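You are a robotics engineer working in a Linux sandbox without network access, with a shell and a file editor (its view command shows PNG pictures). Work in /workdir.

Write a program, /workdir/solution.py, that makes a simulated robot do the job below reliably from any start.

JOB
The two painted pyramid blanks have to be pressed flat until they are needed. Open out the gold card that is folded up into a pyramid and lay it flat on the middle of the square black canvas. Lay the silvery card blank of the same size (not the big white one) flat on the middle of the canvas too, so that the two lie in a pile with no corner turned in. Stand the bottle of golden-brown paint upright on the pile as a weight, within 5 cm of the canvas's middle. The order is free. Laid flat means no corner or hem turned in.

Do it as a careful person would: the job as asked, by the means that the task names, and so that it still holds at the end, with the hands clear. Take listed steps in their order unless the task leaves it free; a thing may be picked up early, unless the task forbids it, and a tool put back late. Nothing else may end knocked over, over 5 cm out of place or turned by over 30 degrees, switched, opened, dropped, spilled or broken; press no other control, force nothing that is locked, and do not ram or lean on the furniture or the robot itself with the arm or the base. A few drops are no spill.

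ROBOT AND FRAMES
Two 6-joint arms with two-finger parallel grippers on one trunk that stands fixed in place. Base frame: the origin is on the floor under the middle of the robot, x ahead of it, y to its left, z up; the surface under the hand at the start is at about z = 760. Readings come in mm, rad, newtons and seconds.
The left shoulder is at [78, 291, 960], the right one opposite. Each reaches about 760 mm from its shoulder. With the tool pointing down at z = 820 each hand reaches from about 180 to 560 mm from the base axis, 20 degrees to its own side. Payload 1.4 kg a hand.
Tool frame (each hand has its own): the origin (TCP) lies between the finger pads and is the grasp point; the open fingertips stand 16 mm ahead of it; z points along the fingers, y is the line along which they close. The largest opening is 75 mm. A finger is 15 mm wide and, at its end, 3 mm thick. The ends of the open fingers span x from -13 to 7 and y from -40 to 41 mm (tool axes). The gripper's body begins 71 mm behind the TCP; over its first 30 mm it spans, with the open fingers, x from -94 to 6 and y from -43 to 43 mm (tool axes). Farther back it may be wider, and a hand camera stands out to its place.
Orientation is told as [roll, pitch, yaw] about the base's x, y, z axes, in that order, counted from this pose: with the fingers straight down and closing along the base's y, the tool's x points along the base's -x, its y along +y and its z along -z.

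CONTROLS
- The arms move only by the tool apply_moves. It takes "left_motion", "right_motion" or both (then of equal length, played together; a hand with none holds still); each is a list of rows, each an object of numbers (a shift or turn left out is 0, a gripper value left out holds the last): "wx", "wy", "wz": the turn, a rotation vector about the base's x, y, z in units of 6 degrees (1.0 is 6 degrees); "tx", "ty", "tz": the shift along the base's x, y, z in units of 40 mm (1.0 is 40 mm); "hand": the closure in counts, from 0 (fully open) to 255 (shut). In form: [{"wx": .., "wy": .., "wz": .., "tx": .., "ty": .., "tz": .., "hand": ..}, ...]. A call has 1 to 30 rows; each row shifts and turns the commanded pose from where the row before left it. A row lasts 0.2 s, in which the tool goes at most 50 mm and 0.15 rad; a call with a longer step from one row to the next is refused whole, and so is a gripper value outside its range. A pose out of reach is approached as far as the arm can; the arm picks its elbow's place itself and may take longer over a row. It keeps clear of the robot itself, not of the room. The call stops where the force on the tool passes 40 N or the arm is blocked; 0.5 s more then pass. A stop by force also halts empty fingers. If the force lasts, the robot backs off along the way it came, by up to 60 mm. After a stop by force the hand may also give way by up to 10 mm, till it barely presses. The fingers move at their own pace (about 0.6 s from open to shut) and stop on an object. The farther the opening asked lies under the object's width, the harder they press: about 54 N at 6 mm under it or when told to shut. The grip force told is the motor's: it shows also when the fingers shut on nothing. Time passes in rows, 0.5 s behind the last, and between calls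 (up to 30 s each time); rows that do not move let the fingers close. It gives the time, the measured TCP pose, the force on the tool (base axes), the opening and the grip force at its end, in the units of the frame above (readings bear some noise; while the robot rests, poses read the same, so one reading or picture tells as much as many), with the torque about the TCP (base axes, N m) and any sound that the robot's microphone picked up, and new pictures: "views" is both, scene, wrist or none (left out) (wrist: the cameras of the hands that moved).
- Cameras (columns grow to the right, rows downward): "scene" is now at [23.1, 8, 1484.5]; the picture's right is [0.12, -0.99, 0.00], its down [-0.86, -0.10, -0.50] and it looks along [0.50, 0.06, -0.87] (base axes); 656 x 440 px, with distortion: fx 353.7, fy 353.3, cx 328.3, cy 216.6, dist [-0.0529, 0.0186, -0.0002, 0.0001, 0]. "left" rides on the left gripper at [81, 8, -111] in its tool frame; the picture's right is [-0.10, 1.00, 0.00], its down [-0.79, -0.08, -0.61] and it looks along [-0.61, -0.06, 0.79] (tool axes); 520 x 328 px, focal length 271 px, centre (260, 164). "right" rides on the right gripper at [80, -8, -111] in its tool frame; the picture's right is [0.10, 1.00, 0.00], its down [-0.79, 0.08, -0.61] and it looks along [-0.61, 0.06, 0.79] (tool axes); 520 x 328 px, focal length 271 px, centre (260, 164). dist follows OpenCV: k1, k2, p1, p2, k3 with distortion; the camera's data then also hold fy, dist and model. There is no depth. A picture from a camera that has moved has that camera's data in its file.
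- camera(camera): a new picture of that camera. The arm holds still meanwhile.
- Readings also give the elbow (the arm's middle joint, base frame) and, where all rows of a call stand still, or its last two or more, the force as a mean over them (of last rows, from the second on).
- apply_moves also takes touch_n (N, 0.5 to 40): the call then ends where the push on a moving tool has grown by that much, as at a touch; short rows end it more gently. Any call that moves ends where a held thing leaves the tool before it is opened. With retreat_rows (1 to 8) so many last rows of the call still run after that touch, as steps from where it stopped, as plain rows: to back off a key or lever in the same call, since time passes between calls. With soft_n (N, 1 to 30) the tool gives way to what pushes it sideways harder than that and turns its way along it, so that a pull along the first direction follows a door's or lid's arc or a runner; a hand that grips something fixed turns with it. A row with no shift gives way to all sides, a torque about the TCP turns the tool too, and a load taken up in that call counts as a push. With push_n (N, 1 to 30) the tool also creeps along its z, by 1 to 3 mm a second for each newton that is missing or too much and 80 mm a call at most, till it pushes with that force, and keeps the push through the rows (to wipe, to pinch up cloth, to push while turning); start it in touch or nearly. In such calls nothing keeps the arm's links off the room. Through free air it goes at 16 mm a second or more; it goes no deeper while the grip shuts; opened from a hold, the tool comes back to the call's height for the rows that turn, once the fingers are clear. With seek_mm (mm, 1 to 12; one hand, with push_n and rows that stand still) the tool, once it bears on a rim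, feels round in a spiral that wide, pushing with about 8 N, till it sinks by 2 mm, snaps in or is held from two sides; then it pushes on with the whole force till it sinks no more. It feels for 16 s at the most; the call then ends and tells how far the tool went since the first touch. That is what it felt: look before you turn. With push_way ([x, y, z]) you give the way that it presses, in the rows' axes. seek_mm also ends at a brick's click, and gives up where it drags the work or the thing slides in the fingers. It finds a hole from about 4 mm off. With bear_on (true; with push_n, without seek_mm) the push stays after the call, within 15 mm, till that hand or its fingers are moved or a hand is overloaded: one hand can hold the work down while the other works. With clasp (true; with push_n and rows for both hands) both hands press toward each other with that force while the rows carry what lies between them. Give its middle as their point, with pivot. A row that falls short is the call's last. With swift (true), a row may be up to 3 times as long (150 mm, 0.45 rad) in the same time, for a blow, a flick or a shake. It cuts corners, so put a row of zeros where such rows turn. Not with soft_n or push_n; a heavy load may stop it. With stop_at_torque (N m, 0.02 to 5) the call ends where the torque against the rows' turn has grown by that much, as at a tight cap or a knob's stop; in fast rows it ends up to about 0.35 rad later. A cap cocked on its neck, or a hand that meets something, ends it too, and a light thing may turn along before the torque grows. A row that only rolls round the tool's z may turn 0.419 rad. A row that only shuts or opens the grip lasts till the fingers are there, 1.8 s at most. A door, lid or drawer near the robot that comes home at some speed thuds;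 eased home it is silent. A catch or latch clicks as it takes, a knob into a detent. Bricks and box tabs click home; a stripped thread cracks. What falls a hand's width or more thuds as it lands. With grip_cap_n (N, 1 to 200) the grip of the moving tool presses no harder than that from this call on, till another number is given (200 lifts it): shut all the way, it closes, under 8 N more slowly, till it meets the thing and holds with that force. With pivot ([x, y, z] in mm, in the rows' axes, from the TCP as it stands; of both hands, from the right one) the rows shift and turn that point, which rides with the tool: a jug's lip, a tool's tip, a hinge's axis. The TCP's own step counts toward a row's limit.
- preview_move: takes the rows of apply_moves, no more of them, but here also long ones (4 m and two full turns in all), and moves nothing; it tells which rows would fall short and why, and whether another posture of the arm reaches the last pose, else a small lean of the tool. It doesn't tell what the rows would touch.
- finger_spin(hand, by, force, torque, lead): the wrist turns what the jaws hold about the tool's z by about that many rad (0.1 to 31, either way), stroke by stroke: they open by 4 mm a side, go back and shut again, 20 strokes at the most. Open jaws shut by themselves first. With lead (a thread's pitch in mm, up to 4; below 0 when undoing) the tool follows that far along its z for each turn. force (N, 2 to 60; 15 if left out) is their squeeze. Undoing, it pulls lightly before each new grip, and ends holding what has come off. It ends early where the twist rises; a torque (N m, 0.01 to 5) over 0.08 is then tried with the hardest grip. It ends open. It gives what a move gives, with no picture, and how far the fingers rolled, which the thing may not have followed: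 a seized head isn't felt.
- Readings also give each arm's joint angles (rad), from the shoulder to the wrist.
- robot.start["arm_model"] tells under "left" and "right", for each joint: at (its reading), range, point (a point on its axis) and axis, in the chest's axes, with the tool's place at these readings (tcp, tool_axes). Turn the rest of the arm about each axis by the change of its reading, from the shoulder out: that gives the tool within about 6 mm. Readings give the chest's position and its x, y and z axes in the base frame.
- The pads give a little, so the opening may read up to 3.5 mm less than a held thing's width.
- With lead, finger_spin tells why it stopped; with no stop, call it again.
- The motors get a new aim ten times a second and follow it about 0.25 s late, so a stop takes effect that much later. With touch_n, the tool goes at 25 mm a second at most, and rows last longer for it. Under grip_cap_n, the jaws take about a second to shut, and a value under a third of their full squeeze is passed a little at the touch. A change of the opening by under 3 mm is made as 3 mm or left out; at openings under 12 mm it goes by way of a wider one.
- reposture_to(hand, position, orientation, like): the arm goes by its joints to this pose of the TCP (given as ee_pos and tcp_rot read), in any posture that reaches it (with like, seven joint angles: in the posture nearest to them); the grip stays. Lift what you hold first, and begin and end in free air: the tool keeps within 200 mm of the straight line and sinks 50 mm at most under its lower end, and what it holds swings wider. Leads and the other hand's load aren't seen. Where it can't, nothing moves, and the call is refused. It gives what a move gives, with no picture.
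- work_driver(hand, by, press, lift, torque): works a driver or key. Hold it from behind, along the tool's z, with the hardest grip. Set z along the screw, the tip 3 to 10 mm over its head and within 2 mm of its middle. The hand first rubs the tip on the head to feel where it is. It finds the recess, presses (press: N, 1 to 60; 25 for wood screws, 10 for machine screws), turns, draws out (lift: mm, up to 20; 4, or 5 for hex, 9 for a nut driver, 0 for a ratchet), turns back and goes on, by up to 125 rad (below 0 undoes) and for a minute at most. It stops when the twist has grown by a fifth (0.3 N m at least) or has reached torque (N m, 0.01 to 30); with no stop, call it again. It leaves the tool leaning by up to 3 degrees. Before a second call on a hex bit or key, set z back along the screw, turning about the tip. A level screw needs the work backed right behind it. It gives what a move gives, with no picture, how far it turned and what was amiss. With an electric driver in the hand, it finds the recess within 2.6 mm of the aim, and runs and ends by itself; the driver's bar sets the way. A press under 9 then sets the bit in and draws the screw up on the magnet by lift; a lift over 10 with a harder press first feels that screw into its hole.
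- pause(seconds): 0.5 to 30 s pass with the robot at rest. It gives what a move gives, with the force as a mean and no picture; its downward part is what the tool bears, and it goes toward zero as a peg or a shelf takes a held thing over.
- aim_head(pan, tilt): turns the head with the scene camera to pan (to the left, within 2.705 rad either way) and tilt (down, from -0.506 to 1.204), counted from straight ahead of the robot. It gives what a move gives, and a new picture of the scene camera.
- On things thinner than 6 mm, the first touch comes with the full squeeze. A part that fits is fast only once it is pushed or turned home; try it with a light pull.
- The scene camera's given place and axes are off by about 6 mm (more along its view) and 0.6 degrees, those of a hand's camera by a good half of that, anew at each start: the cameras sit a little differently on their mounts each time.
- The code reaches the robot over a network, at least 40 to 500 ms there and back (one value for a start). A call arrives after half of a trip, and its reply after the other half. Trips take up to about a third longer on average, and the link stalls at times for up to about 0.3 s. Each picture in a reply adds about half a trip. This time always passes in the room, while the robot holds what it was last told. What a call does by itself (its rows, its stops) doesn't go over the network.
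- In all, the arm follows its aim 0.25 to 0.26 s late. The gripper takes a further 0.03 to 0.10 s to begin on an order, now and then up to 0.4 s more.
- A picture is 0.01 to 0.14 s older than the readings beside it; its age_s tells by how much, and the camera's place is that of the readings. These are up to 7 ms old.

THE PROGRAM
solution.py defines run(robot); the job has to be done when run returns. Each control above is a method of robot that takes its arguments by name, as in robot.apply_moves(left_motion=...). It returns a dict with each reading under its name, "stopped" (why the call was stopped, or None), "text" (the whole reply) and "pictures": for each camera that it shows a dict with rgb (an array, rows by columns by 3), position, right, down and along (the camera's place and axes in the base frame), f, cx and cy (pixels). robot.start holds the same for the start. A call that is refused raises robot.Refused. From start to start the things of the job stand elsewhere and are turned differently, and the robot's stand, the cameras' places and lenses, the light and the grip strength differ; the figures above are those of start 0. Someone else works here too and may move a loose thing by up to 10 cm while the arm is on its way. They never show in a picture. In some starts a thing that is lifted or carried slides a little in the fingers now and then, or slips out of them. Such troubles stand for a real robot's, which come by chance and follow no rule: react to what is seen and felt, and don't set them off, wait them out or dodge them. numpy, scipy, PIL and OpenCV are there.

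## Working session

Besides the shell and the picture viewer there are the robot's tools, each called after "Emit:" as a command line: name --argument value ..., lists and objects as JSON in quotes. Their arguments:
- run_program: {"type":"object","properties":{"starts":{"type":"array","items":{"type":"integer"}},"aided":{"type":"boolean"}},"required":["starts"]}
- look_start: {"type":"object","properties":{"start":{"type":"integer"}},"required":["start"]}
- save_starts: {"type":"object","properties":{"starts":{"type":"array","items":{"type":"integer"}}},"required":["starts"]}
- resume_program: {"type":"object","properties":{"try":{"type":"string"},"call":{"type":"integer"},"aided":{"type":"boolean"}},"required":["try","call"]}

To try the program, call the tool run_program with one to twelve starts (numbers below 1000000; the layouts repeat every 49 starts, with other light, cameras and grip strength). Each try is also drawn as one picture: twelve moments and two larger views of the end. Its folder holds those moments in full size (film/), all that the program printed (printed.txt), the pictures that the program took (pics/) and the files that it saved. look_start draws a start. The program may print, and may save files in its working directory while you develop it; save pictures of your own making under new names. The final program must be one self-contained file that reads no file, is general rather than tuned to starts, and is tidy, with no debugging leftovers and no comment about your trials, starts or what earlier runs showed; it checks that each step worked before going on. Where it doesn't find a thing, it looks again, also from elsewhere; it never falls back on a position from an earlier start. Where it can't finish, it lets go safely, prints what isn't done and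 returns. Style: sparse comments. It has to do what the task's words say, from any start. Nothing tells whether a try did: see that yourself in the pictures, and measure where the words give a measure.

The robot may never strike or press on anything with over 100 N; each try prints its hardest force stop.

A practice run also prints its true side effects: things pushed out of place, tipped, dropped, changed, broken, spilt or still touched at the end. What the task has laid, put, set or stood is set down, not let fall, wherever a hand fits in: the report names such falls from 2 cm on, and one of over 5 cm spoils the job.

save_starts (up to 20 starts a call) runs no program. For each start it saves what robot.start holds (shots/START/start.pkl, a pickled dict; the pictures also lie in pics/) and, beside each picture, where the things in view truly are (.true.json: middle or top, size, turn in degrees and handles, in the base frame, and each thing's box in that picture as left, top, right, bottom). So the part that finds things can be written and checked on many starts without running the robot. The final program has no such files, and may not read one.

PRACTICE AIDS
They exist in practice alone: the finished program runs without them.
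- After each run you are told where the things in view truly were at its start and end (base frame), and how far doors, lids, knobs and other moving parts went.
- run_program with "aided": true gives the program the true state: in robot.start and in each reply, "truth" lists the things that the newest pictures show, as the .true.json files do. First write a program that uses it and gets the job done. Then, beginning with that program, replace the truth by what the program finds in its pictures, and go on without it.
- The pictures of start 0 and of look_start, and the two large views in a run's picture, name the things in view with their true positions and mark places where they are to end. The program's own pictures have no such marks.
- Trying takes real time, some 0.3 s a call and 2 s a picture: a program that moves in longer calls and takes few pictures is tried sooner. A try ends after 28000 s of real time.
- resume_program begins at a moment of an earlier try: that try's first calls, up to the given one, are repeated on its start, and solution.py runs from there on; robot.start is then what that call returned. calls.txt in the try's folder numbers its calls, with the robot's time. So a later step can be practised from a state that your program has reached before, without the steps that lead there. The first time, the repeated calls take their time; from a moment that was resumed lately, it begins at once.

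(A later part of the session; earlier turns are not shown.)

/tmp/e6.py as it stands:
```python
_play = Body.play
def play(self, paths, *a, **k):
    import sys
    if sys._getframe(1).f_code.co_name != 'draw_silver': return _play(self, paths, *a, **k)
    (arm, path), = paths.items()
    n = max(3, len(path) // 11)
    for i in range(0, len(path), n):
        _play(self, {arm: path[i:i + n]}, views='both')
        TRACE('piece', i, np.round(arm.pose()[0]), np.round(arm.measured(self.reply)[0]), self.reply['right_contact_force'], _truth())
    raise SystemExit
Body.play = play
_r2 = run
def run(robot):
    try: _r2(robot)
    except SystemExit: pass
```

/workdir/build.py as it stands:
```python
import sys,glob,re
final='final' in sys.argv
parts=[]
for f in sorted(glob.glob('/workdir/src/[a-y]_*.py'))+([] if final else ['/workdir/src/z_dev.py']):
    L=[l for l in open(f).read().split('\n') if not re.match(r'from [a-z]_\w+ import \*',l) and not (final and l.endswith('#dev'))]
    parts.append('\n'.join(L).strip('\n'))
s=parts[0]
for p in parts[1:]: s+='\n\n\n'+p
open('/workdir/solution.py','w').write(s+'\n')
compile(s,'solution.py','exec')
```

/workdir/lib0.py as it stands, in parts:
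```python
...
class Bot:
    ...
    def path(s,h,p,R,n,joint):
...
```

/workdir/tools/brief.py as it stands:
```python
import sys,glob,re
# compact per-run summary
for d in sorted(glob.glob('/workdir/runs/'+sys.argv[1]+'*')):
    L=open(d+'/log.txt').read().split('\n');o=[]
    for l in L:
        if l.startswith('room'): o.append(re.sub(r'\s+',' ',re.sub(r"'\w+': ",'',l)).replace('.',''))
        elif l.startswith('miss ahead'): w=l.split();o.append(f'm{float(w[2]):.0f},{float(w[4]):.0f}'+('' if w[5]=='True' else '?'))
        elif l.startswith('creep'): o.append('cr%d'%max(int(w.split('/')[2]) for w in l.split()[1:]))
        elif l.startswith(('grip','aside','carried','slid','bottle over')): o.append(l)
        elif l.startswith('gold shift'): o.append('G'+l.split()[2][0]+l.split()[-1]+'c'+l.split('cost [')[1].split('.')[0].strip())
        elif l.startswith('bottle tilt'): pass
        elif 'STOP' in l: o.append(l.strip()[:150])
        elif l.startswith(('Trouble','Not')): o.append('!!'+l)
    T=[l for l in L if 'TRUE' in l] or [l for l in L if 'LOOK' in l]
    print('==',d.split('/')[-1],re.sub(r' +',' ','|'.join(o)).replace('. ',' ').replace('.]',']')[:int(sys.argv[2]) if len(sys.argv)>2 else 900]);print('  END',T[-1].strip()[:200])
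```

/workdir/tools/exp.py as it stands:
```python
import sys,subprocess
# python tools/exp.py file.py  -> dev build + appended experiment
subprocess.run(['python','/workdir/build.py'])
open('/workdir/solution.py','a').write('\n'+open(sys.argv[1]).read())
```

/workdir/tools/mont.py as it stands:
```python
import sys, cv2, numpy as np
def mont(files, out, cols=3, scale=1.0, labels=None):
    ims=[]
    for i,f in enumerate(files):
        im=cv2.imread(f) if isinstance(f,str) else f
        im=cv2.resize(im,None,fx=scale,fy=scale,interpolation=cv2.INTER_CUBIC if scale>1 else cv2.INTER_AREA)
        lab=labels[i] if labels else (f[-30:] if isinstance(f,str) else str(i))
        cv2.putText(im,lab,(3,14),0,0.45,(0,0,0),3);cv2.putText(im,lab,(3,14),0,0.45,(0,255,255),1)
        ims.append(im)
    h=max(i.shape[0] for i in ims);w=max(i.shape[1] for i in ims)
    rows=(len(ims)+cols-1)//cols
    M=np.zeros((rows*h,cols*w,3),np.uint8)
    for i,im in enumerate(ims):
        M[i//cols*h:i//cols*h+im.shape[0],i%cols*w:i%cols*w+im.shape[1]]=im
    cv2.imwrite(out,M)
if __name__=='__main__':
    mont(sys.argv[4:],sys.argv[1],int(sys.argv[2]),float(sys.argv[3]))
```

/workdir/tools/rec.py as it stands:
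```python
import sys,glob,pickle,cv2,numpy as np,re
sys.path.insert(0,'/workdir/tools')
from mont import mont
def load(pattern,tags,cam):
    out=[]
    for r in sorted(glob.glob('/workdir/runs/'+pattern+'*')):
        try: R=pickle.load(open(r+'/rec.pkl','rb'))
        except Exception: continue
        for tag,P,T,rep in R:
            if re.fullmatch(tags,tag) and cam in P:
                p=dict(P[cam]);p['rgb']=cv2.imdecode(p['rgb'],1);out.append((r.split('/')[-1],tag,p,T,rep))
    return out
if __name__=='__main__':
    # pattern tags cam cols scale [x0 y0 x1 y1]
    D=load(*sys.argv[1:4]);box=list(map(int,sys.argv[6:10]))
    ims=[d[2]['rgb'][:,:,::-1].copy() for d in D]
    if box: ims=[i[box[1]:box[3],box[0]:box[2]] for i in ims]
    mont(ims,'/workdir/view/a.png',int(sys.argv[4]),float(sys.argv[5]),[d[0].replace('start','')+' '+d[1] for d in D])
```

Emit:
run_program --starts '[135,120,121,122,123,124,126,127,128,129]' --aided true

```text
start 135: the program ran to its end; ended at 241 s after 133 calls; force stops 0; side effects: none; picture: runs/038_start135/film.png
truly, at the start (base frame, mm): folded gold pyramid middle [726.0, 142.0, 792.0], its own corners [[603.0, 150.0, 767.0], [603.0, 141.0, 767.0], [789.0, 32.0, 762.0], [795.0, 248.0, 762.0]], 73% lying open; middle of the canvas top [369.0, 81.0, 775.0], turned -33.0 degrees; top silver blank middle [672.0, 139.0, 764.0], its own corners [[774.0, 1.0, 764.0], [828.0, 210.0, 761.0], [615.0, 264.0, 767.0], [558.0, 59.0, 766.0]], 100% lying open; gold paint bottle middle [756.0, -197.0, 807.0], turned -9.0 degrees; black canvas panel middle [369.0, 81.0, 768.0], turned -33.0 degrees; dial middle [290.0, -470.0, 808.0], turned to 0.0 degrees (shut 0.0, open 355.0); kitchen timer middle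 [290.0, -470.0, 777.0], turned 100.0 degrees
truly, at the end (base frame, mm): folded gold pyramid middle [327.0, 86.0, 777.0], its own corners [[230.0, -52.0, 776.0], [445.0, -34.0, 777.0], [428.0, 180.0, 782.0], [213.0, 163.0, 781.0]], 100% lying open; middle of the canvas top [306.0, 86.0, 775.0], turned -20.0 degrees; top silver blank middle [311.0, 76.0, 777.0], its own corners [[471.0, 137.0, 777.0], [284.0, 245.0, 778.0], [176.0, 54.0, 778.0], [358.0, -56.0, 780.0]], 100% lying open; gold paint bottle middle [317.0, 64.0, 824.0], turned 39.0 degrees; dial middle [290.0, -470.0, 808.0], turned to 0.0 degrees (shut 0.0, open 355.0); small spray bottle middle [310.0, -620.0, 872.0], turned 110.0 degrees; kitchen timer middle [290.0, -470.0, 777.0], turned 100.0 degrees; brush rinsing jar middle [450.0, -500.0, 807.0], turned 90.0 degrees; sponge middle [550.0, -610.0, 775.0]; big white pyramid blank middle [564.0, 436.0, 761.0], its own corners [[425.0, 594.0, 762.0], [361.0, 334.0, 761.0], [656.0, 286.0, 764.0], [698.0, 545.0, 765.0]], 100% lying open; dish of gold paint middle [590.0, -380.0, 774.0], turned 90.0 degrees
truly, parts that move: dial turns from 0 (shut) to 355 (open) degrees: 0 at the start, 0 to 0 on the way, 0 at the end; small spray bottle trigger turns from 0 (shut) to 20 (open) degrees: -0 at the start, -0 to -0 on the way, -0 at the end
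Done.

start 120: the program ran to its end; ended at 370 s after 186 calls; force stops 0; side effects: none; picture: runs/038_start120/film.png
truly, at the start (base frame, mm): folded gold pyramid middle [676.0, 142.0, 792.0], its own corners [[553.0, 150.0, 767.0], [553.0, 141.0, 767.0], [739.0, 32.0, 762.0], [745.0, 248.0, 762.0]], 73% lying open; middle of the canvas top [291.0, 23.0, 775.0], turned 120.0 degrees; top silver blank middle [622.0, 139.0, 764.0], its own corners [[724.0, 1.0, 764.0], [778.0, 210.0, 761.0], [565.0, 264.0, 767.0], [508.0, 59.0, 766.0]], 100% lying open; gold paint bottle middle [389.0, -265.0, 807.0], turned -115.0 degrees; black canvas panel middle [291.0, 23.0, 768.0], turned 120.0 degrees; gold paint cap middle [389.0, -265.0, 849.0], turned -115.0 degrees; big white pyramid blank middle [514.0, 436.0, 761.0], its own corners [[375.0, 594.0, 762.0], [311.0, 334.0, 761.0], [606.0, 286.0, 764.0], [648.0, 545.0, 765.0]], 100% lying open; dial middle [240.0, -470.0, 808.0], turned to 0.0 degrees (shut 0.0, open 355.0)
truly, at the end (base frame, mm): folded gold pyramid middle [294.0, 30.0, 787.0], its own corners [[130.0, 29.0, 778.0], [255.0, -129.0, 779.0], [428.0, -1.0, 778.0], [294.0, 168.0, 781.0]], 100% lying open; middle of the canvas top [291.0, 23.0, 775.0], turned 120.0 degrees; top silver blank middle [282.0, 18.0, 777.0], its own corners [[453.0, 13.0, 777.0], [323.0, 185.0, 777.0], [149.0, 51.0, 777.0], [274.0, -122.0, 777.0]], 100% lying open; gold paint bottle middle [353.0, -419.0, 807.0], turned -142.0 degrees; small spray bottle trigger middle [271.0, -649.0, 940.0], turned to -0.0 degrees (shut 0.0, open 20.0); dial middle [240.0, -470.0, 808.0], turned to 0.0 degrees (shut 0.0, open 355.0); small spray bottle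 middle [260.0, -620.0, 872.0], turned 110.0 degrees; gold paint cap middle [353.0, -419.0, 849.0], turned -142.0 degrees; kitchen timer middle [240.0, -470.0, 777.0], turned 100.0 degrees; brush rinsing jar middle [400.0, -500.0, 807.0], turned 90.0 degrees; big white pyramid blank middle [514.0, 436.0, 761.0], its own corners [[375.0, 594.0, 762.0], [311.0, 334.0, 761.0], [606.0, 286.0, 764.0], [648.0, 545.0, 765.0]], 100% lying open; sponge middle [500.0, -610.0, 775.0]
truly, parts that move: dial turns from 0 (shut) to 355 (open) degrees: 0 at the start, 0 to 0 on the way, 0 at the end; small spray bottle trigger turns from 0 (shut) to 20 (open) degrees: -0 at the start, -0 to -0 on the way, -0 at the end
Trouble: not found: silver card
Trouble: not found: silver card
Trouble: not found: silver card
Trouble: not found: silver card
Trouble: not found: silver card
Trouble: not found: silver card
Trouble: not found: silver card
Trouble: not found: silver card
Trouble: not found: silver card
Trouble: not found: silver card
Not done: the gold card is not on the canvas's middle; the gold card does not lie flat; the bottle does not stand on the canvas's middle

start 121: the program ran to its end; ended at 281 s after 122 calls; force stops 0; side effects: none; picture: runs/038_start121/film.png
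truly, at the start (base frame, mm): folded gold pyramid middle [676.0, 92.0, 792.0], its own corners [[553.0, 100.0, 767.0], [553.0, 91.0, 767.0], [739.0, -18.0, 762.0], [745.0, 198.0, 762.0]], 73% lying open; middle of the canvas top [293.0, 40.0, 775.0], turned 165.0 degrees; top silver blank middle [622.0, 89.0, 764.0], its own corners [[724.0, -49.0, 764.0], [778.0, 160.0, 761.0], [565.0, 214.0, 767.0], [508.0, 9.0, 766.0]], 100% lying open; gold paint bottle middle [392.0, -249.0, 807.0], turned -87.0 degrees; gold paint cap middle [392.0, -249.0, 849.0], turned -87.0 degrees; black canvas panel middle [293.0, 40.0, 768.0], turned 165.0 degrees; big white pyramid blank middle [514.0, 386.0, 761.0], its own corners [[375.0, 544.0, 762.0], [311.0, 284.0, 761.0], [606.0, 236.0, 764.0], [648.0, 495.0, 765.0]], 100% lying open
truly, at the end (base frame, mm): folded gold pyramid middle [283.0, 45.0, 777.0], its own corners [[129.0, -25.0, 777.0], [324.0, -118.0, 779.0], [417.0, 76.0, 781.0], [223.0, 169.0, 781.0]], 100% lying open; middle of the canvas top [293.0, 40.0, 775.0], turned 165.0 degrees; top silver blank middle [277.0, 40.0, 776.0], its own corners [[445.0, 76.0, 777.0], [277.0, 212.0, 778.0], [140.0, 39.0, 778.0], [303.0, -98.0, 779.0]], 100% lying open; gold paint bottle middle [277.0, 36.0, 824.0], turned -39.0 degrees; dial middle [240.0, -520.0, 808.0], turned to 0.0 degrees (shut 0.0, open 355.0); small spray bottle trigger middle [271.0, -699.0, 940.0], turned to -0.0 degrees (shut 0.0, open 20.0); kitchen timer middle [240.0, -520.0, 777.0], turned 100.0 degrees; small spray bottle middle [260.0, -670.0, 872.0], turned 110.0 degrees; brush rinsing jar middle [400.0, -550.0, 807.0], turned 90.0 degrees; dish of gold paint middle [540.0, -430.0, 774.0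], turned 90.0 degrees; big white pyramid blank middle [514.0, 386.0, 761.0], its own corners [[375.0, 544.0, 762.0], [311.0, 284.0, 761.0], [606.0, 236.0, 764.0], [648.0, 495.0, 765.0]], 100% lying open; dish of white glue middle [465.0, 675.0, 774.0], turned 90.0 degrees; sponge middle [500.0, -660.0, 775.0]
truly, parts that move: dial turns from 0 (shut) to 355 (open) degrees: 0 at the start, 0 to 0 on the way, 0 at the end; small spray bottle trigger turns from 0 (shut) to 20 (open) degrees: -0 at the start, -0 to -0 on the way, -0 at the end
Done.

start 122: the program ran to its end; ended at 271 s after 151 calls; force stops 0; side effects: none; picture: runs/038_start122/film.png
truly, at the start (base frame, mm): folded gold pyramid middle [676.0, 92.0, 792.0], its own corners [[553.0, 100.0, 767.0], [553.0, 91.0, 767.0], [739.0, -18.0, 762.0], [745.0, 198.0, 762.0]], 73% lying open; middle of the canvas top [285.0, -6.0, 775.0], turned -19.0 degrees; top silver blank middle [622.0, 89.0, 764.0], its own corners [[724.0, -49.0, 764.0], [778.0, 160.0, 761.0], [565.0, 214.0, 767.0], [508.0, 9.0, 766.0]], 100% lying open; gold paint bottle middle [522.0, -220.0, 807.0], turned -176.0 degrees; black canvas panel middle [285.0, -6.0, 768.0], turned -19.0 degrees; gold paint cap middle [522.0, -220.0, 849.0], turned -176.0 degrees; dial middle [240.0, -520.0, 808.0], turned to 0.0 degrees (shut 0.0, open 355.0); kitchen timer middle [240.0, -520.0, 777.0], turned 100.0 degrees; dish of gold paint middle [540.0, -430.0, 774.0], turned 90.0 degrees
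truly, at the end (base frame, mm): folded gold pyramid middle [275.0, -10.0, 777.0], its own corners [[140.0, -111.0, 776.0], [351.0, -160.0, 778.0], [400.0, 49.0, 782.0], [191.0, 99.0, 781.0]], 100% lying open; middle of the canvas top [285.0, -6.0, 775.0], turned -19.0 degrees; top silver blank middle [272.0, -14.0, 777.0], its own corners [[433.0, 45.0, 777.0], [247.0, 155.0, 778.0], [136.0, -35.0, 778.0], [317.0, -147.0, 779.0]], 100% lying open; gold paint bottle middle [259.0, -2.0, 824.0], turned -132.0 degrees; dial middle [240.0, -520.0, 808.0], turned to 0.0 degrees (shut 0.0, open 355.0); small spray bottle trigger middle [271.0, -699.0, 940.0], turned to -0.0 degrees (shut 0.0, open 20.0); kitchen timer middle [240.0, -520.0, 777.0], turned 100.0 degrees; small spray bottle middle [260.0, -670.0, 872.0], turned 110.0 degrees; brush rinsing jar middle [400.0, -550.0, 807.0], turned 90.0 degrees; dish of gold paint middle [540.0, -430.0, 774.0], turned 90.0 degrees; big white pyramid blank middle [514.0, 386.0, 761.0], its own corners [[375.0, 544.0, 762.0], [311.0, 284.0, 761.0], [606.0, 236.0, 764.0], [648.0, 495.0, 765.0]], 100% lying open; dish of white glue middle [465.0, 675.0, 774.0], turned 90.0 degrees; sponge middle [500.0, -660.0, 775.0]
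truly, parts that move: dial turns from 0 (shut) to 355 (open) degrees: 0 at the start, 0 to 0 on the way, 0 at the end; small spray bottle trigger turns from 0 (shut) to 20 (open) degrees: -0 at the start, -0 to -0 on the way, -0 at the end
Done.

start 123: the program ran to its end; ended at 202 s after 129 calls; force stops 0; side effects: none; picture: runs/038_start123/film.png
truly, at the start (base frame, mm): folded gold pyramid middle [726.0, 192.0, 789.0], its own corners [[602.0, 201.0, 762.0], [601.0, 189.0, 763.0], [789.0, 82.0, 760.0], [795.0, 298.0, 760.0]], 75% lying open; middle of the canvas top [367.0, 32.0, 775.0], turned -115.0 degrees; top silver blank middle [672.0, 189.0, 761.0], its own corners [[774.0, 51.0, 761.0], [828.0, 260.0, 760.0], [615.0, 313.0, 763.0], [557.0, 109.0, 763.0]], 100% lying open; gold paint bottle middle [727.0, -221.0, 807.0], turned -138.0 degrees; black canvas panel middle [367.0, 32.0, 768.0], turned -115.0 degrees; dial middle [290.0, -420.0, 808.0], turned to 0.0 degrees (shut 0.0, open 355.0); kitchen timer middle [290.0, -420.0, 777.0], turned 100.0 degrees
truly, at the end (base frame, mm): folded gold pyramid middle [366.0, 28.0, 778.0], its own corners [[198.0, 12.0, 779.0], [352.0, -140.0, 779.0], [503.0, 14.0, 782.0], [350.0, 165.0, 781.0]], 100% lying open; middle of the canvas top [367.0, 32.0, 775.0], turned -115.0 degrees; top silver blank middle [358.0, 21.0, 776.0], its own corners [[529.0, 10.0, 777.0], [403.0, 186.0, 778.0], [226.0, 57.0, 778.0], [346.0, -119.0, 779.0]], 100% lying open; gold paint bottle middle [349.0, 20.0, 824.0], turned -97.0 degrees; small spray bottle middle [310.0, -570.0, 872.0], turned 110.0 degrees; dial middle [290.0, -420.0, 808.0], turned to 0.0 degrees (shut 0.0,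 open 355.0); kitchen timer middle [290.0, -420.0, 777.0], turned 100.0 degrees; brush rinsing jar middle [450.0, -450.0, 807.0], turned 90.0 degrees; sponge middle [550.0, -560.0, 775.0]; big white pyramid blank middle [564.0, 486.0, 761.0], its own corners [[426.0, 644.0, 762.0], [361.0, 384.0, 761.0], [656.0, 336.0, 764.0], [698.0, 595.0, 765.0]], 100% lying open; dish of gold paint middle [590.0, -330.0, 774.0], turned 90.0 degrees
truly, parts that move: dial turns from 0 (shut) to 355 (open) degrees: 0 at the start, 0 to 0 on the way, 0 at the end
Done.

start 124: the program ran to its end; ended at 206 s after 121 calls; force stops 0; side effects: none; picture: runs/038_start124/film.png
truly, at the start (base frame, mm): folded gold pyramid middle [726.0, 192.0, 792.0], its own corners [[603.0, 200.0, 767.0], [603.0, 191.0, 767.0], [789.0, 82.0, 762.0], [795.0, 298.0, 762.0]], 73% lying open; middle of the canvas top [339.0, -18.0, 775.0], turned -7.0 degrees; top silver blank middle [672.0, 189.0, 764.0], its own corners [[774.0, 51.0, 764.0], [828.0, 260.0, 761.0], [615.0, 313.0, 767.0], [558.0, 109.0, 766.0]], 100% lying open; gold paint bottle middle [591.0, -220.0, 807.0], turned 99.0 degrees; black canvas panel middle [339.0, -18.0, 768.0], turned -7.0 degrees; gold paint cap middle [591.0, -220.0, 849.0], turned 99.0 degrees; dial middle [290.0, -420.0, 808.0], turned to 0.0 degrees (shut 0.0, open 355.0); kitchen timer middle [290.0, -420.0, 777.0], turned 100.0 degrees; brush rinsing jar middle [450.0, -450.0, 807.0], turned 90.0 degrees; dish of gold paint middle [590.0, -330.0, 774.0], turned 90.0 degrees
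truly, at the end (base frame, mm): folded gold pyramid middle [353.0, -20.0, 777.0], its own corners [[195.0, -77.0, 777.0], [381.0, -186.0, 778.0], [489.0, 1.0, 782.0], [304.0, 109.0, 781.0]], 100% lying open; middle of the canvas top [339.0, -18.0, 775.0], turned -7.0 degrees; top silver blank middle [341.0, -21.0, 776.0], its own corners [[511.0, -2.0, 777.0], [357.0, 150.0, 778.0], [204.0, -8.0, 778.0], [353.0, -160.0, 779.0]], 100% lying open; gold paint bottle middle [336.0, -31.0, 824.0], turned 135.0 degrees; small spray bottle trigger middle [320.0, -599.0, 940.0], turned to -0.0 degrees (shut 0.0, open 20.0); small spray bottle middle [310.0, -570.0, 872.0], turned 110.0 degrees; dial middle [290.0, -420.0, 808.0], turned to 0.0 degrees (shut 0.0, open 355.0); kitchen timer middle [290.0, -420.0, 777.0], turned 100.0 degrees; brush rinsing jar middle [450.0, -450.0, 807.0], turned 90.0 degrees; sponge middle [550.0, -560.0, 775.0]; big white pyramid blank middle [564.0, 486.0, 761.0], its own corners [[426.0, 644.0, 762.0], [361.0, 384.0, 761.0], [656.0, 336.0, 764.0], [698.0, 595.0, 765.0]], 100% lying open
truly, parts that move: dial turns from 0 (shut) to 355 (open) degrees: 0 at the start, 0 to 0 on the way, 0 at the end; small spray bottle trigger turns from 0 (shut) to 20 (open) degrees: -0 at the start, -0 to -0 on the way, -0 at the end
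Done.

start 126: the program ran to its end; ended at 227 s after 120 calls; force stops 0; side effects: none; picture: runs/038_start126/film.png
truly, at the start (base frame, mm): folded gold pyramid middle [726.0, 142.0, 792.0], its own corners [[603.0, 150.0, 767.0], [603.0, 141.0, 767.0], [789.0, 32.0, 762.0], [795.0, 248.0, 762.0]], 73% lying open; middle of the canvas top [343.0, 76.0, 775.0], turned 149.0 degrees; top silver blank middle [672.0, 139.0, 764.0], its own corners [[774.0, 1.0, 764.0], [828.0, 210.0, 761.0], [615.0, 264.0, 767.0], [558.0, 59.0, 766.0]], 100% lying open; gold paint bottle middle [738.0, -156.0, 807.0], turned 73.0 degrees; black canvas panel middle [343.0, 76.0, 768.0], turned 149.0 degrees; dial middle [290.0, -470.0, 808.0], turned to 0.0 degrees (shut 0.0, open 355.0); kitchen timer middle [290.0, -470.0, 777.0], turned 100.0 degrees
truly, at the end (base frame, mm): folded gold pyramid middle [348.0, 76.0, 778.0], its own corners [[182.0, 48.0, 777.0], [347.0, -92.0, 779.0], [486.0, 72.0, 783.0], [322.0, 211.0, 781.0]], 100% lying open; middle of the canvas top [343.0, 76.0, 775.0], turned 149.0 degrees; top silver blank middle [336.0, 73.0, 776.0], its own corners [[508.0, 69.0, 777.0], [375.0, 240.0, 777.0], [203.0, 104.0, 778.0], [330.0, -67.0, 779.0]], 100% lying open; gold paint bottle middle [320.0, 62.0, 824.0], turned 115.0 degrees; small spray bottle trigger middle [321.0, -649.0, 940.0], turned to -0.0 degrees (shut 0.0, open 20.0); dial middle [290.0, -470.0, 808.0], turned to 0.0 degrees (shut 0.0, open 355.0); small spray bottle middle [310.0, -620.0, 872.0], turned 110.0 degrees; kitchen timer middle [290.0, -470.0, 777.0], turned 100.0 degrees; brush rinsing jar middle [450.0, -500.0, 807.0], turned 90.0 degrees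; sponge middle [550.0, -610.0, 775.0]; big white pyramid blank middle [564.0, 436.0, 761.0], its own corners [[425.0, 594.0, 762.0], [361.0, 334.0, 761.0], [656.0, 286.0, 764.0], [698.0, 545.0, 765.0]], 100% lying open; dish of gold paint middle [590.0, -380.0, 774.0], turned 90.0 degrees
truly, parts that move: dial turns from 0 (shut) to 355 (open) degrees: 0 at the start, 0 to 0 on the way, 0 at the end; small spray bottle trigger turns from 0 (shut) to 20 (open) degrees: -0 at the start, -0 to -0 on the way, -0 at the end
Done.

start 127: the program ran to its end; ended at 257 s after 118 calls; force stops 0; side effects: none; picture: runs/038_start127/film.png
truly, at the start (base frame, mm): folded gold pyramid middle [726.0, 192.0, 792.0], its own corners [[603.0, 200.0, 767.0], [603.0, 191.0, 767.0], [789.0, 82.0, 762.0], [795.0, 298.0, 762.0]], 73% lying open; middle of the canvas top [387.0, 130.0, 775.0], turned -103.0 degrees; top silver blank middle [672.0, 189.0, 764.0], its own corners [[774.0, 51.0, 764.0], [828.0, 260.0, 761.0], [615.0, 314.0, 767.0], [558.0, 109.0, 766.0]], 100% lying open; gold paint bottle middle [740.0, -156.0, 807.0], turned -29.0 degrees; black canvas panel middle [387.0, 130.0, 768.0], turned -103.0 degrees; dial middle [290.0, -420.0, 808.0], turned to 0.0 degrees (shut 0.0, open 355.0); kitchen timer middle [290.0, -420.0, 777.0], turned 100.0 degrees; big white pyramid blank middle [564.0, 486.0, 761.0], its own corners [[425.0, 644.0, 762.0], [361.0, 384.0, 761.0], [656.0, 336.0, 764.0], [698.0, 595.0, 765.0]], 100% lying open
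truly, at the end (base frame, mm): folded gold pyramid middle [390.0, 138.0, 778.0], its own corners [[222.0, 127.0, 779.0], [372.0, -29.0, 780.0], [526.0, 121.0, 782.0], [377.0, 276.0, 781.0]], 100% lying open; middle of the canvas top [387.0, 130.0, 775.0], turned -103.0 degrees; top silver blank middle [383.0, 129.0, 776.0], its own corners [[554.0, 123.0, 777.0], [423.0, 295.0, 777.0], [249.0, 161.0, 778.0], [375.0, -11.0, 779.0]], 100% lying open; gold paint bottle middle [368.0, 119.0, 824.0], turned 12.0 degrees; small spray bottle middle [310.0, -570.0, 872.0], turned 110.0 degrees; dial middle [290.0, -420.0, 808.0], turned to 0.0 degrees (shut 0.0, open 355.0); kitchen timer middle [290.0, -420.0, 777.0], turned 100.0 degrees; brush rinsing jar middle [450.0, -450.0, 807.0], turned 90.0 degrees; sponge middle [550.0, -560.0, 775.0]; gold paint cap middle [368.0, 119.0, 866.0], turned 12.0 degrees; big white pyramid blank middle [564.0, 486.0, 761.0], its own corners [[425.0, 644.0, 762.0], [361.0, 384.0, 761.0], [656.0, 336.0, 764.0], [698.0, 595.0, 765.0]], 100% lying open
truly, parts that move: dial turns from 0 (shut) to 355 (open) degrees: 0 at the start, 0 to 0 on the way, 0 at the end
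Done.

start 128: the program ran to its end; ended at 265 s after 144 calls; force stops 0; side effects: none; picture: runs/038_start128/film.png
truly, at the start (base frame, mm): folded gold pyramid middle [726.0, 42.0, 792.0], its own corners [[603.0, 50.0, 767.0], [603.0, 41.0, 767.0], [789.0, -68.0, 762.0], [795.0, 148.0, 762.0]], 73% lying open; middle of the canvas top [351.0, 2.0, 775.0], turned -29.0 degrees; top silver blank middle [672.0, 39.0, 764.0], its own corners [[774.0, -99.0, 764.0], [828.0, 110.0, 761.0], [615.0, 164.0, 767.0], [558.0, -41.0, 766.0]], 100% lying open; gold paint bottle middle [582.0, -251.0, 807.0], turned 47.0 degrees; black canvas panel middle [351.0, 2.0, 768.0], turned -29.0 degrees; gold paint cap middle [582.0, -251.0, 849.0], turned 47.0 degrees
truly, at the end (base frame, mm): folded gold pyramid middle [615.0, -7.0, 789.0], its own corners [[478.0, 10.0, 783.0], [494.0, -46.0, 760.0], [701.0, -105.0, 760.0], [668.0, 108.0, 761.0]], 81% lying open; middle of the canvas top [351.0, 2.0, 775.0], turned -29.0 degrees; top silver blank middle [353.0, 4.0, 777.0], its own corners [[520.0, 43.0, 777.0], [350.0, 176.0, 777.0], [216.0, 2.0, 779.0], [381.0, -133.0, 781.0]], 100% lying open; gold paint bottle middle [673.0, -362.0, 807.0], turned 35.0 degrees; dial middle [290.0, -570.0, 808.0], turned to 0.0 degrees (shut 0.0, open 355.0); kitchen timer middle [290.0, -570.0, 777.0], turned 100.0 degrees; small spray bottle trigger middle [321.0, -749.0, 940.0], turned to -0.0 degrees (shut 0.0, open 20.0); small spray bottle middle [310.0, -720.0, 872.0], turned 110.0 degrees; brush rinsing jar middle [450.0, -600.0, 807.0], turned 90.0 degrees; dish of white glue middle [515.0, 625.0, 774.0], turned 90.0 degrees
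truly, parts that move: dial turns from 0 (shut) to 355 (open) degrees: 0 at the start, 0 to 0 on the way, 0 at the end; small spray bottle trigger turns from 0 (shut) to 20 (open) degrees: -0 at the start, -0 to -0 on the way, -0 at the end
Trouble: not found: silver card
Trouble: not found: silver card
Trouble: not found: silver card
Trouble: not found: silver card
Trouble: not found: silver card
Trouble: not found: silver card
Trouble: not found: silver card
Trouble: not found: silver card
Trouble: not found: silver card
Trouble: not found: silver card
Not done: the gold card is not on the canvas's middle; the silver card is not on the canvas's middle; the gold card does not lie flat; the bottle does not stand on the canvas's middle

start 129: the program ran to its end; ended at 356 s after 170 calls; force stops 0; side effects: none; picture: runs/038_start129/film.png
truly, at the start (base frame, mm): folded gold pyramid middle [676.0, 92.0, 792.0], its own corners [[553.0, 100.0, 767.0], [553.0, 91.0, 767.0], [739.0, -18.0, 762.0], [745.0, 198.0, 762.0]], 73% lying open; middle of the canvas top [276.0, 74.0, 775.0], turned 77.0 degrees; top silver blank middle [622.0, 89.0, 764.0], its own corners [[724.0, -49.0, 764.0], [778.0, 160.0, 761.0], [565.0, 213.0, 767.0], [508.0, 9.0, 766.0]], 100% lying open; gold paint bottle middle [410.0, -191.0, 807.0], turned 68.0 degrees; gold paint cap middle [410.0, -191.0, 849.0], turned 68.0 degrees; black canvas panel middle [276.0, 74.0, 768.0], turned 77.0 degrees; big white pyramid blank middle [514.0, 386.0, 761.0], its own corners [[376.0, 544.0, 762.0], [311.0, 284.0, 761.0], [606.0, 236.0, 764.0], [648.0, 495.0, 765.0]], 100% lying open
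truly, at the end (base frame, mm): folded gold pyramid middle [260.0, 74.0, 778.0], its own corners [[100.0, 22.0, 780.0], [283.0, -93.0, 780.0], [397.0, 90.0, 781.0], [214.0, 204.0, 781.0]], 100% lying open; middle of the canvas top [276.0, 74.0, 775.0], turned 77.0 degrees; top silver blank middle [266.0, 62.0, 776.0], its own corners [[431.0, 110.0, 777.0], [253.0, 233.0, 777.0], [129.0, 51.0, 778.0], [302.0, -73.0, 779.0]], 100% lying open; gold paint bottle middle [253.0, 74.0, 824.0], turned 109.0 degrees; small spray bottle trigger middle [270.0, -699.0, 940.0], turned to -0.0 degrees (shut 0.0, open 20.0); dial middle [240.0, -520.0, 808.0], turned to 0.0 degrees (shut 0.0, open 355.0); small spray bottle middle [260.0, -670.0, 872.0], turned 110.0 degrees; kitchen timer middle [240.0, -520.0, 777.0], turned 100.0 degrees; brush rinsing jar middle [400.0, -550.0, 807.0], turned 90.0 degrees; big white pyramid blank middle [514.0, 386.0, 761.0], its own corners [[376.0, 544.0, 762.0], [311.0, 284.0, 761.0], [606.0, 236.0, 764.0], [648.0, 495.0, 765.0]], 100% lying open; dish of white glue middle [465.0, 675.0, 774.0], turned 90.0 degrees; dish of gold paint middle [540.0, -430.0, 774.0], turned 90.0 degrees; sponge middle [500.0, -660.0, 775.0]; gold paint cap middle [253.0, 74.0, 866.0], turned 109.0 degrees
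truly, parts that move: dial turns from 0 (shut) to 355 (open) degrees: 0 at the start, 0 to 0 on the way, 0 at the end; small spray bottle trigger turns from 0 (shut) to 20 (open) degrees: -0 at the start, -0 to -0 on the way, -0 at the end
Trouble: the bottle was not brought all the way
Done.
```

```bash
cd /workdir && python tools/brief.py 038 420 | cut -c1-520; grep -v "^creep\|^touch\|^mount" runs/038_start120/log.txt | cut -c1-170 | sed -n 10,30p;  grep -v "^creep\|^touch\|^mount\|^bottle tilt" runs/038_start128/log.txt | cut -c1-170 | sed -n 1,18p
```

```text
== 038_start120 room [0 0 0] az 38 bottle gap -19 [31 38 42 49 68 87] {43, 0, 15, 70, 21}|aside to [ 360 -420 760]|bottle over 36.1 sag 5 8 true z 13.0 tilt 2 at [ 60 -441]|room [0 0 0] az 38 bottle gap 77 [31 38 44 53 70 87] {39, 0, 15, 70, 21}|m24,-6|cr9|grip 1.4|carried 1.4|Gl0.8c0|Gr0.73c11|Gl0.47c2|slid [-23 -46 0] [-20 -47 1]|!!Trouble: not found: silver card|!!Trouble: not found: silver card|!!Trouble: not found: silver card|
  END TRUE can [291  23] sil [10  8] c10 az 37 top 22 open 1.0 gold [-12  -4] c8 az -142 top 47 open 1.0 w [514 436] bot [  62 -442] z 0.0 tilt 0
== 038_start121 room [0 0 0] az 35 bottle gap -15 [ 30 17 20 44 78 106] {19, 0, 36, 122, 20}|aside to [ 375 -360 760]|bottle over 35.8 sag 5 4 true z 17.0 tilt 1 at [ 75 -400]|room [0 0 0] az 35 bottle gap 38 [30 16 19 33 63 94] {18, 0, 20, 108, 19}|m15,-4|cr7|grip 1.4|carried 1.4|Gl0.55c2|Gr0.6c23|Gl0.46c2|slid [ -7 -42 0] [ -4 -43 0]|Gl0.58c11|bottle over 35.8 sag 4 10 true z 29.0 tilt 2 at [-18 -7]
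  END TRUE can [293  40] sil [-1 17] c16 az 51 top 19 open 1.0 gold [-20 -15] c11 az -116 top 21 open 1.0 w [514 386] bot [-16  -4] z 17.0 tilt 0
== 038_start122 room [0 0 0] az 36 bottle gap -61 [ 30 38 53 64 78 107] {44, 0, 68, 71, 21}|aside to [ 630 -285 760]|bottle over 36.0 sag 10 11 true z 15.0 tilt 2 at [ 346 -285]|room [0 0 0] az 36 bottle gap 53 [ 30 17 21 41 79 106] {16, 0, 19, 72, 22}|m38,-2|m6,-16|m13,-4|cr8|grip 1.5|carried 1.5|Gl0.71c2|Gr0.57c9|Gl0.56c2|slid [ -1 -36 0] [ -1 -34 0]|Gl0.54c10|bottle over 36.0 sag 14 6 true z 44.0 tilt 1 at [-29 2]
  END TRUE can [285  -6] sil [-0 11] c15 az 59 top 19 open 1.0 gold [-15 -25] c11 az -103 top 22 open 1.0 w [514 386] bot [-26   4] z 17.0 tilt 0
== 038_start123 room [ 30 -30 0] az 36 bottle gap 176 [31 33 43 53 66 85] {70, 0, 74, 13, 49}|m28,-7|m12,-6|cr15|grip 1.4|carried 1.4|Gl0.58c0|Gr0.8c1|Gl0.54c0|slid [-27 -53 0] [-23 -53 1]|Gl0.66c6|bottle over 36.4 sag 14 10 true z 39.0 tilt 3 at [-19 -14]
  END TRUE can [367  32] sil [10  1] c14 az 36 top 19 open 1.0 gold [-17 -20] c4 az -135 top 22 open 1.0 w [564 486] bot [-18 -12] z 17.0 tilt 0
== 038_start124 room [0 0 0] az 39 bottle gap 52 [31 32 35 48 66 89] {63, 0, 74, 10, 24}|m9,3|m16,-6|cr15|grip 1.4|carried 1.4|Gl0.58c0|Gr0.73c2|Gl0.55c0|slid [-10 -36 0] [ -4 -37 0]|Gl0.57c7|bottle over 36.0 sag 6 6 true z 37.0 tilt 2 at [ -4 -13]
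  END TRUE can [339 -18] sil [18 13] c4 az 45 top 19 open 1.0 gold [  3 -21] c14 az -120 top 22 open 1.0 w [564 486] bot [ -3 -13] z 17.0 tilt 0
== 038_start126 room [0 0 0] az 35 bottle gap 35 [31 16 34 57 66 86] {29, 0, 50, 83, 23}|m16,-1|m15,-7|cr11|grip 1.4|carried 1.4|Gl0.59c0|Gr0.66c2|Gl0.5c0|slid [-48 -45 0] [-45 -45 0]|Gl0.61c6|bottle over 36.1 sag 14 11 true z 36.0 tilt 3 at [-25 -15]
  END TRUE can [343  76] sil [12 10] c8 az 38 top 19 open 1.0 gold [ -9 -17] c5 az -130 top 23 open 1.0 w [564 436] bot [-23 -14] z 17.0 tilt 0
== 038_start127 room [ 20 -20 0] az 38 bottle gap 141 [31 17 20 38 59 84] {24, 0, 87, 116, 28}|m13,-7|cr17|grip 1.6|carried 1.6|Gl0.62c0|Gr0.71c6|Gl0.56c0|slid [ -8 -34 0] [ -7 -33 -0]|Gl0.56c5|bottle over 36.1 sag 14 14 true z 36.0 tilt 3 at [-19 -10]
  END TRUE can [387 130] sil [14 12] c4 az 37 top 19 open 1.0 gold [-13  -7] c9 az -136 top 22 open 1.0 w [564 486] bot [-19 -11] z 17.0 tilt 0
== 038_start128 room [0 0 0] az 27 bottle gap -60 [31 41 52 61 82 96] {56, 0, 86, 101, 23}|aside to [ 675 -360 760]|bottle over 35.9 sag 13 14 true z 14.0 tilt 3 at [ 320 -362]|room [0 0 0] az 27 bottle gap 68 [31 50 56 65 72 95] {48, 0, 83, 101, 23}|m12,-3|cr9|grip 1.6|carried 1.6|!!Trouble: not found: silver card|!!Trouble: not found: silver card|!!Trouble: not found: silver card|!!Trouble: not found: silver card|!!Trouble: not fo
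  END TRUE can [351   2] sil [17 20] c3 az 52 top 21 open 1.0 gold [265 -11] c264 az -174 top 83 open 0.81 w [564 336] bot [ 322 -364] z 0.0 tilt 0
== 038_start129 room [0 0 0] az 35 bottle gap -37 [ 30 17 20 56 83 103] {21, 0, 16, 168, 21}|aside to [ 405 -345 760]|bottle over 35.9 sag 4 6 true z 14.0 tilt 2 at [ 120 -422]|room [0 0 0] az 34 bottle gap 39 [ 30 20 15 17 79 102] {26, 0, 17, 129, 21}|m20,-8|cr10|grip 1.6|carried 1.6|Gl0.65c3|Gr0.57c24|Gl0.46c3|slid [ -8 -51 0] [ -9 -48 0]|Gl0.6c13|STOP call 118 stopped in row 7 (right hand): the held thing left the tool; the comma
  END TRUE can [276  74] sil [4 6] c16 az 55 top 19 open 1.0 gold [-27 -19] c16 az -122 top 21 open 1.0 w [514 386] bot [-23   0] z 17.0 tilt 0
== 038_start135 room [0 0 0] az 36 bottle gap 126 [29 12 14 27 50 90] {38, 0, 100, 100, 23}|m-3,8|m16,-6|cr10|grip 1.4|carried 1.4|Gl0.58c0|Gr0.57c0|Gl0.46c1|slid [-40 -60 0] [-39 -56 0]|Gl0.63c3|slid [-69 -2 0] [-63 -5 -0]|Gl0.57c5|bottle over 36.0 sag 14 12 true z 36.0 tilt 3 at [ 11 -21]
  END TRUE can [306  86] sil [18  9] c11 az 60 top 20 open 1.0 gold [ 23 -22] c21 az -85 top 22 open 1.0 w [564 436] bot [ 11 -22] z 17.0 tilt 0
bottle over 36.1 sag 5 8 true z 13.0 tilt 2 at [  60. -441.]
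[22] LOOK can [290.  19.  29.] sil [354, 114, 346, 0] gold [392, 123, 177, 88] bot [67, -447, 760] [0.68 0.85 0.72 0.75]
    TRUE can [291  23] sil [353 109] c351 az -15 top 7 open 1.0 gold [390 119] c403 az 178 top 91 open 0.73 w [514 436] bot [  62 -442] z 0.0 tilt 0
room [0. 0. 0.] az 38 bottle gap 77 [31. 38. 44. 53. 70. 87.] {'slant': 39, 'strain': 0, 'stand': 15, 'clutter': 70, 'beside': 21}
hover corner [-9.  6.  2.]
miss ahead 23.8 aside -6.5 True
grip 1.4
carried 1.4
[55] LOOK can [290.  18.  30.] sil [24, 23, 40, 0] gold [37, 65, 234, 84] bot [64, -443, 760] [0.52 0.75 0.56 0.56 0.65]
    TRUE can [291  23] sil [24 25] c9 az 39 top 48 open 1.0 gold [38 63] c72 az -125 top 101 open 0.77 w [514 436] bot [  62 -442] z 0.0 tilt 0
[61] LOOK can [290.  21.  30.] sil [9, 8, 39, 0] gold [26, 51, 235, 84] bot [66, -449, 760] [0.6  0.85 0.51 0.55 0.63]
    TRUE can [291  23] sil [11 10] c8 az 40 top 20 open 1.0 gold [26 53] c56 az -125 top 102 open 0.77 w [514 436] bot [  62 -442] z 0.0 tilt 0
gold shift left stance -20 30 [ -4. -11.   1.] spot [37. 66.] cost [0. 0.] 0.8
[76] LOOK can [289.  20.  30.] sil [12, 4, 39, 0] gold [13, 28, 234, 30] bot [67, -448, 760] [0.58 0.85 0.76 0.77 0.54]
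    TRUE can [291  23] sil [14  6] c8 az 38 top 21 open 1.0 gold [11 27] c47 az -127 top 47 open 1.0 w [514 436] bot [  62 -442] z 0.0 tilt 0
pin [-40. -59.   1.] 28
gold shift right stance 90 40 [-7. -4.  5.] spot [-40. -59.] cost [11.  6.] 0.73
gold shift left stance -20 30 [  1. -14.   3.] spot [68. 71.] cost [2. 0.] 0.47
slid [-23. -46.   0.] [-20. -47.   1.]
[99] LOOK can [289.  19.  30.] sil None gold [-9, -4, 218, 25] bot [68, -447, 760] [0.68 0.85 0.76 0.77 0.42]
    TRUE can [291  23] sil [10  8] c10 az 37 top 22 open 1.0 gold [-12  -4] c8 az -142 top 47 open 1.0 w [514 436] bot [  62 -442] z 0.0 tilt 0
[3] LOOK can [340.  -2.  61.] sil [339, 33, 346, 0] gold [373, 44, 178, 88] bot [234, -249, 760] [0.78 0.87 0.8  0.76]
    TRUE can [351   2] sil [343  30] c323 az -15 top 7 open 1.0 gold [380  40] c377 az 178 top 91 open 0.73 w [564 336] bot [ 231 -253] z 0.0 tilt 0
room [0. 0. 0.] az 27 bottle gap -60 [31. 41. 52. 61. 82. 96.] {'slant': 56, 'strain': 0, 'stand': 86, 'clutter': 101, 'beside': 23}
aside to [ 675. -360.  760.]
cap 35.9
bottle over 35.9 sag 13 14 true z 14.0 tilt 3 at [ 320. -362.]
[23] LOOK can [340.  -2.  61.] sil [338, 33, 346, 0] gold [373, 44, 178, 88] bot [324, -358, 760] [0.78 0.91 0.8  0.75]
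    TRUE can [351   2] sil [343  30] c323 az -15 top 7 open 1.0 gold [380  40] c377 az 178 top 91 open 0.73 w [564 336] bot [ 322 -364] z 0.0 tilt 0
room [0. 0. 0.] az 27 bottle gap 68 [31. 50. 56. 65. 72. 95.] {'slant': 48, 'strain': 0, 'stand': 83, 'clutter': 101, 'beside': 23}
hover corner [16.  9.  2.]
miss ahead 11.8 aside -2.6 True
grip 1.6
carried 1.6
[52] LOOK can [340.  -2.  62.] sil None gold [258, -5, 188, 80] bot [324, -359, 760] [0.74 0.85 0.77 0.27]
    TRUE can [351   2] sil [17 20] c3 az 51 top 52 open 1.0 gold [265 -12] c264 az -174 top 83 open 0.82 w [564 336] bot [ 322 -364] z 0.0 tilt 0
[57] LOOK can [340.  -2.  61.] sil None gold [259, -5, 187, 81] bot [324, -359, 760] [0.77 0.91 0.77 0.18]
    TRUE can [351   2] sil [17 20] c3 az 52 top 21 open 1.0 gold [265 -11] c264 az -174 top 83 open 0.81 w [564 336] bot [ 322 -364] z 0.0 tilt 0
[60] LOOK can [339.  -2.  61.] sil None gold [259, -6, 187, 81] bot [324, -358, 760] [0.76 0.91 0.76 0.18]
```

```bash
cd /workdir && grep "TRUE\|slid" runs/038_start135/log.txt | cut -c1-150; python - <<'E'
import sys
sys.path.insert(0,'tools')
from rec import *
A=load('038_start128','survey|draw_silver','scene');B=load('038_start135','survey|draw_silver','scene');C=load('038_start120','survey','scene')
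ims=[d[2]['rgb'][:,:,::-1].copy()[90:400,170:520] for d in [A[1],A[2],A[4],B[1],B[2],C[4]]]
mont(ims,'view/a.png',3,1.5,['128','128','128','135','135','120'])
E
```

```text
    TRUE can [369  81] sil [325  51] c309 az -15 top 7 open 1.0 gold [362  61] c362 az 178 top 91 open 0.73 w [564 436] bot [ 387 -278] z 0.0 tilt 0
    TRUE can [306  86] sil [69  6] c55 az 49 top 62 open 1.0 gold [84 46] c94 az -114 top 101 open 0.78 w [564 436] bot [ 450 -283] z 0.0 tilt 0
    TRUE can [306  86] sil [69  8] c55 az 51 top 20 open 1.0 gold [85 54] c98 az -114 top 101 open 0.78 w [564 436] bot [ 450 -283] z 0.0 tilt 0
    TRUE can [306  85] sil [73  7] c59 az 51 top 26 open 1.0 gold [98 38] c117 az -107 top 40 open 1.0 w [564 436] bot [ 450 -282] z 0.0 tilt 0
slid [-40. -60.   0.] [-39. -56.   0.]
    TRUE can [306  86] sil [77 13] c62 az 51 top 23 open 1.0 gold [ 75 -19] c76 az -95 top 41 open 1.0 w [564 436] bot [ 450 -283] z 0.0 tilt 0
slid [-69.  -2.   0.] [-63.  -5.  -0.]
    TRUE can [306  86] sil [15 13] c7 az 60 top 20 open 1.0 gold [ 20 -16] c18 az -85 top 41 open 1.0 w [564 436] bot [ 450 -283] z 0.0 tilt 0
    TRUE can [306  86] sil [18  9] c11 az 60 top 20 open 1.0 gold [ 23 -22] c21 az -85 top 22 open 1.0 w [564 436] bot [ 11 -22] z 17.0 tilt 0
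```

View /workdir/view/a.png

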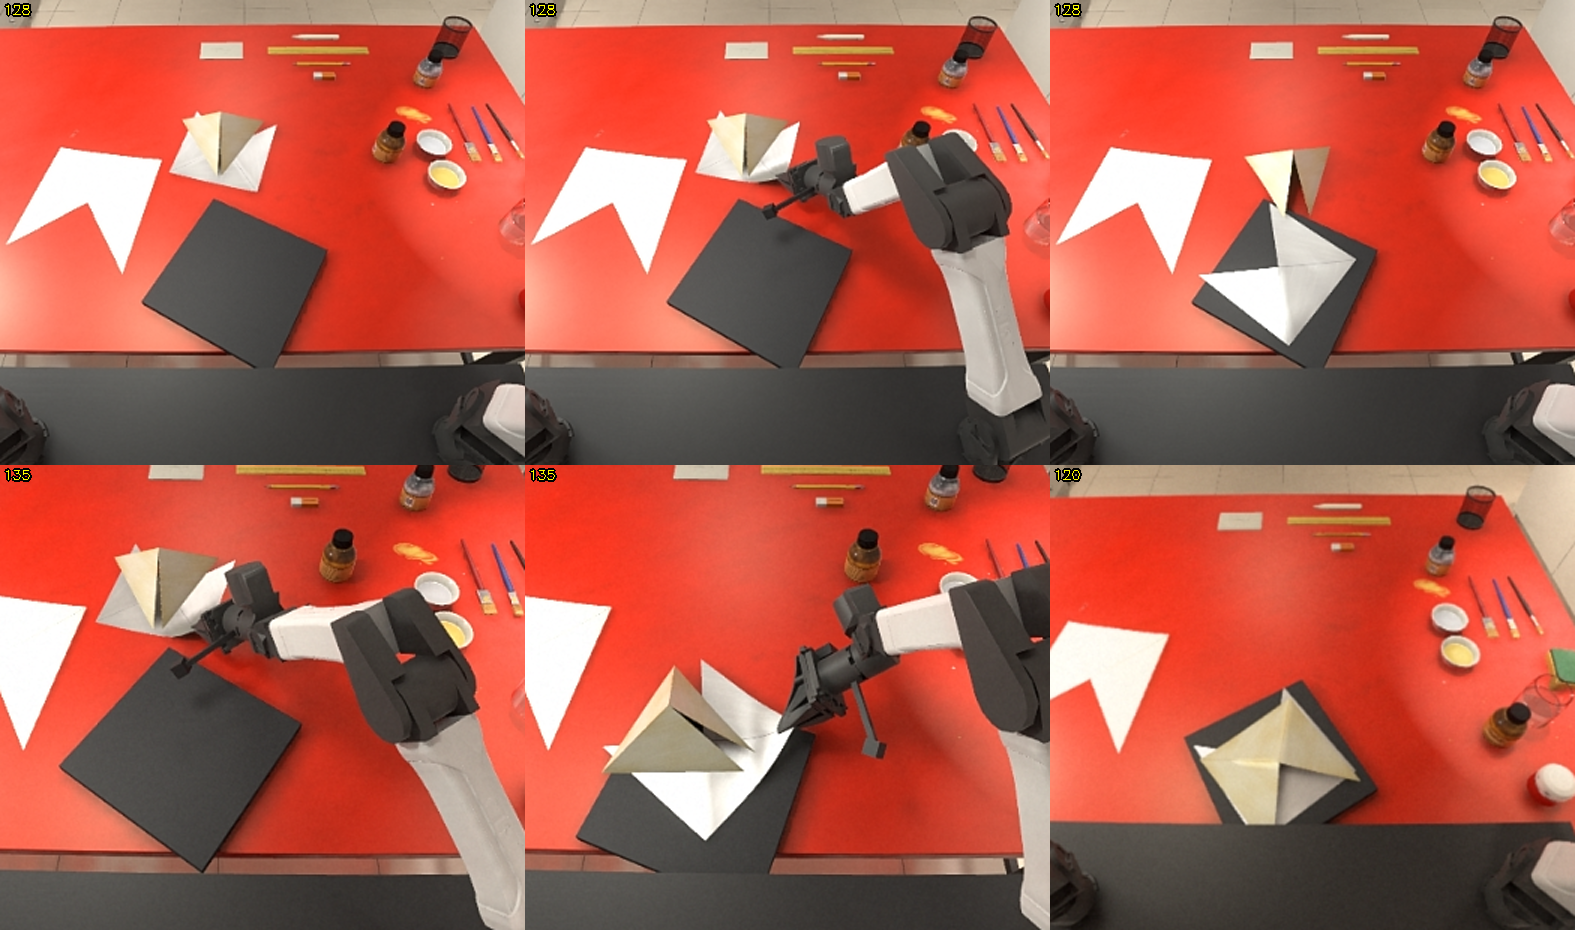

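```bash
cd /workdir && cp -r src src_v6 && sed -i 's/len(path) \/\/ 11/len(path) \/\/ 12/; s/views=.both./views="scene"/' /tmp/e6.py && python tools/exp.py /tmp/e6.py
```

```text
(no output)
```

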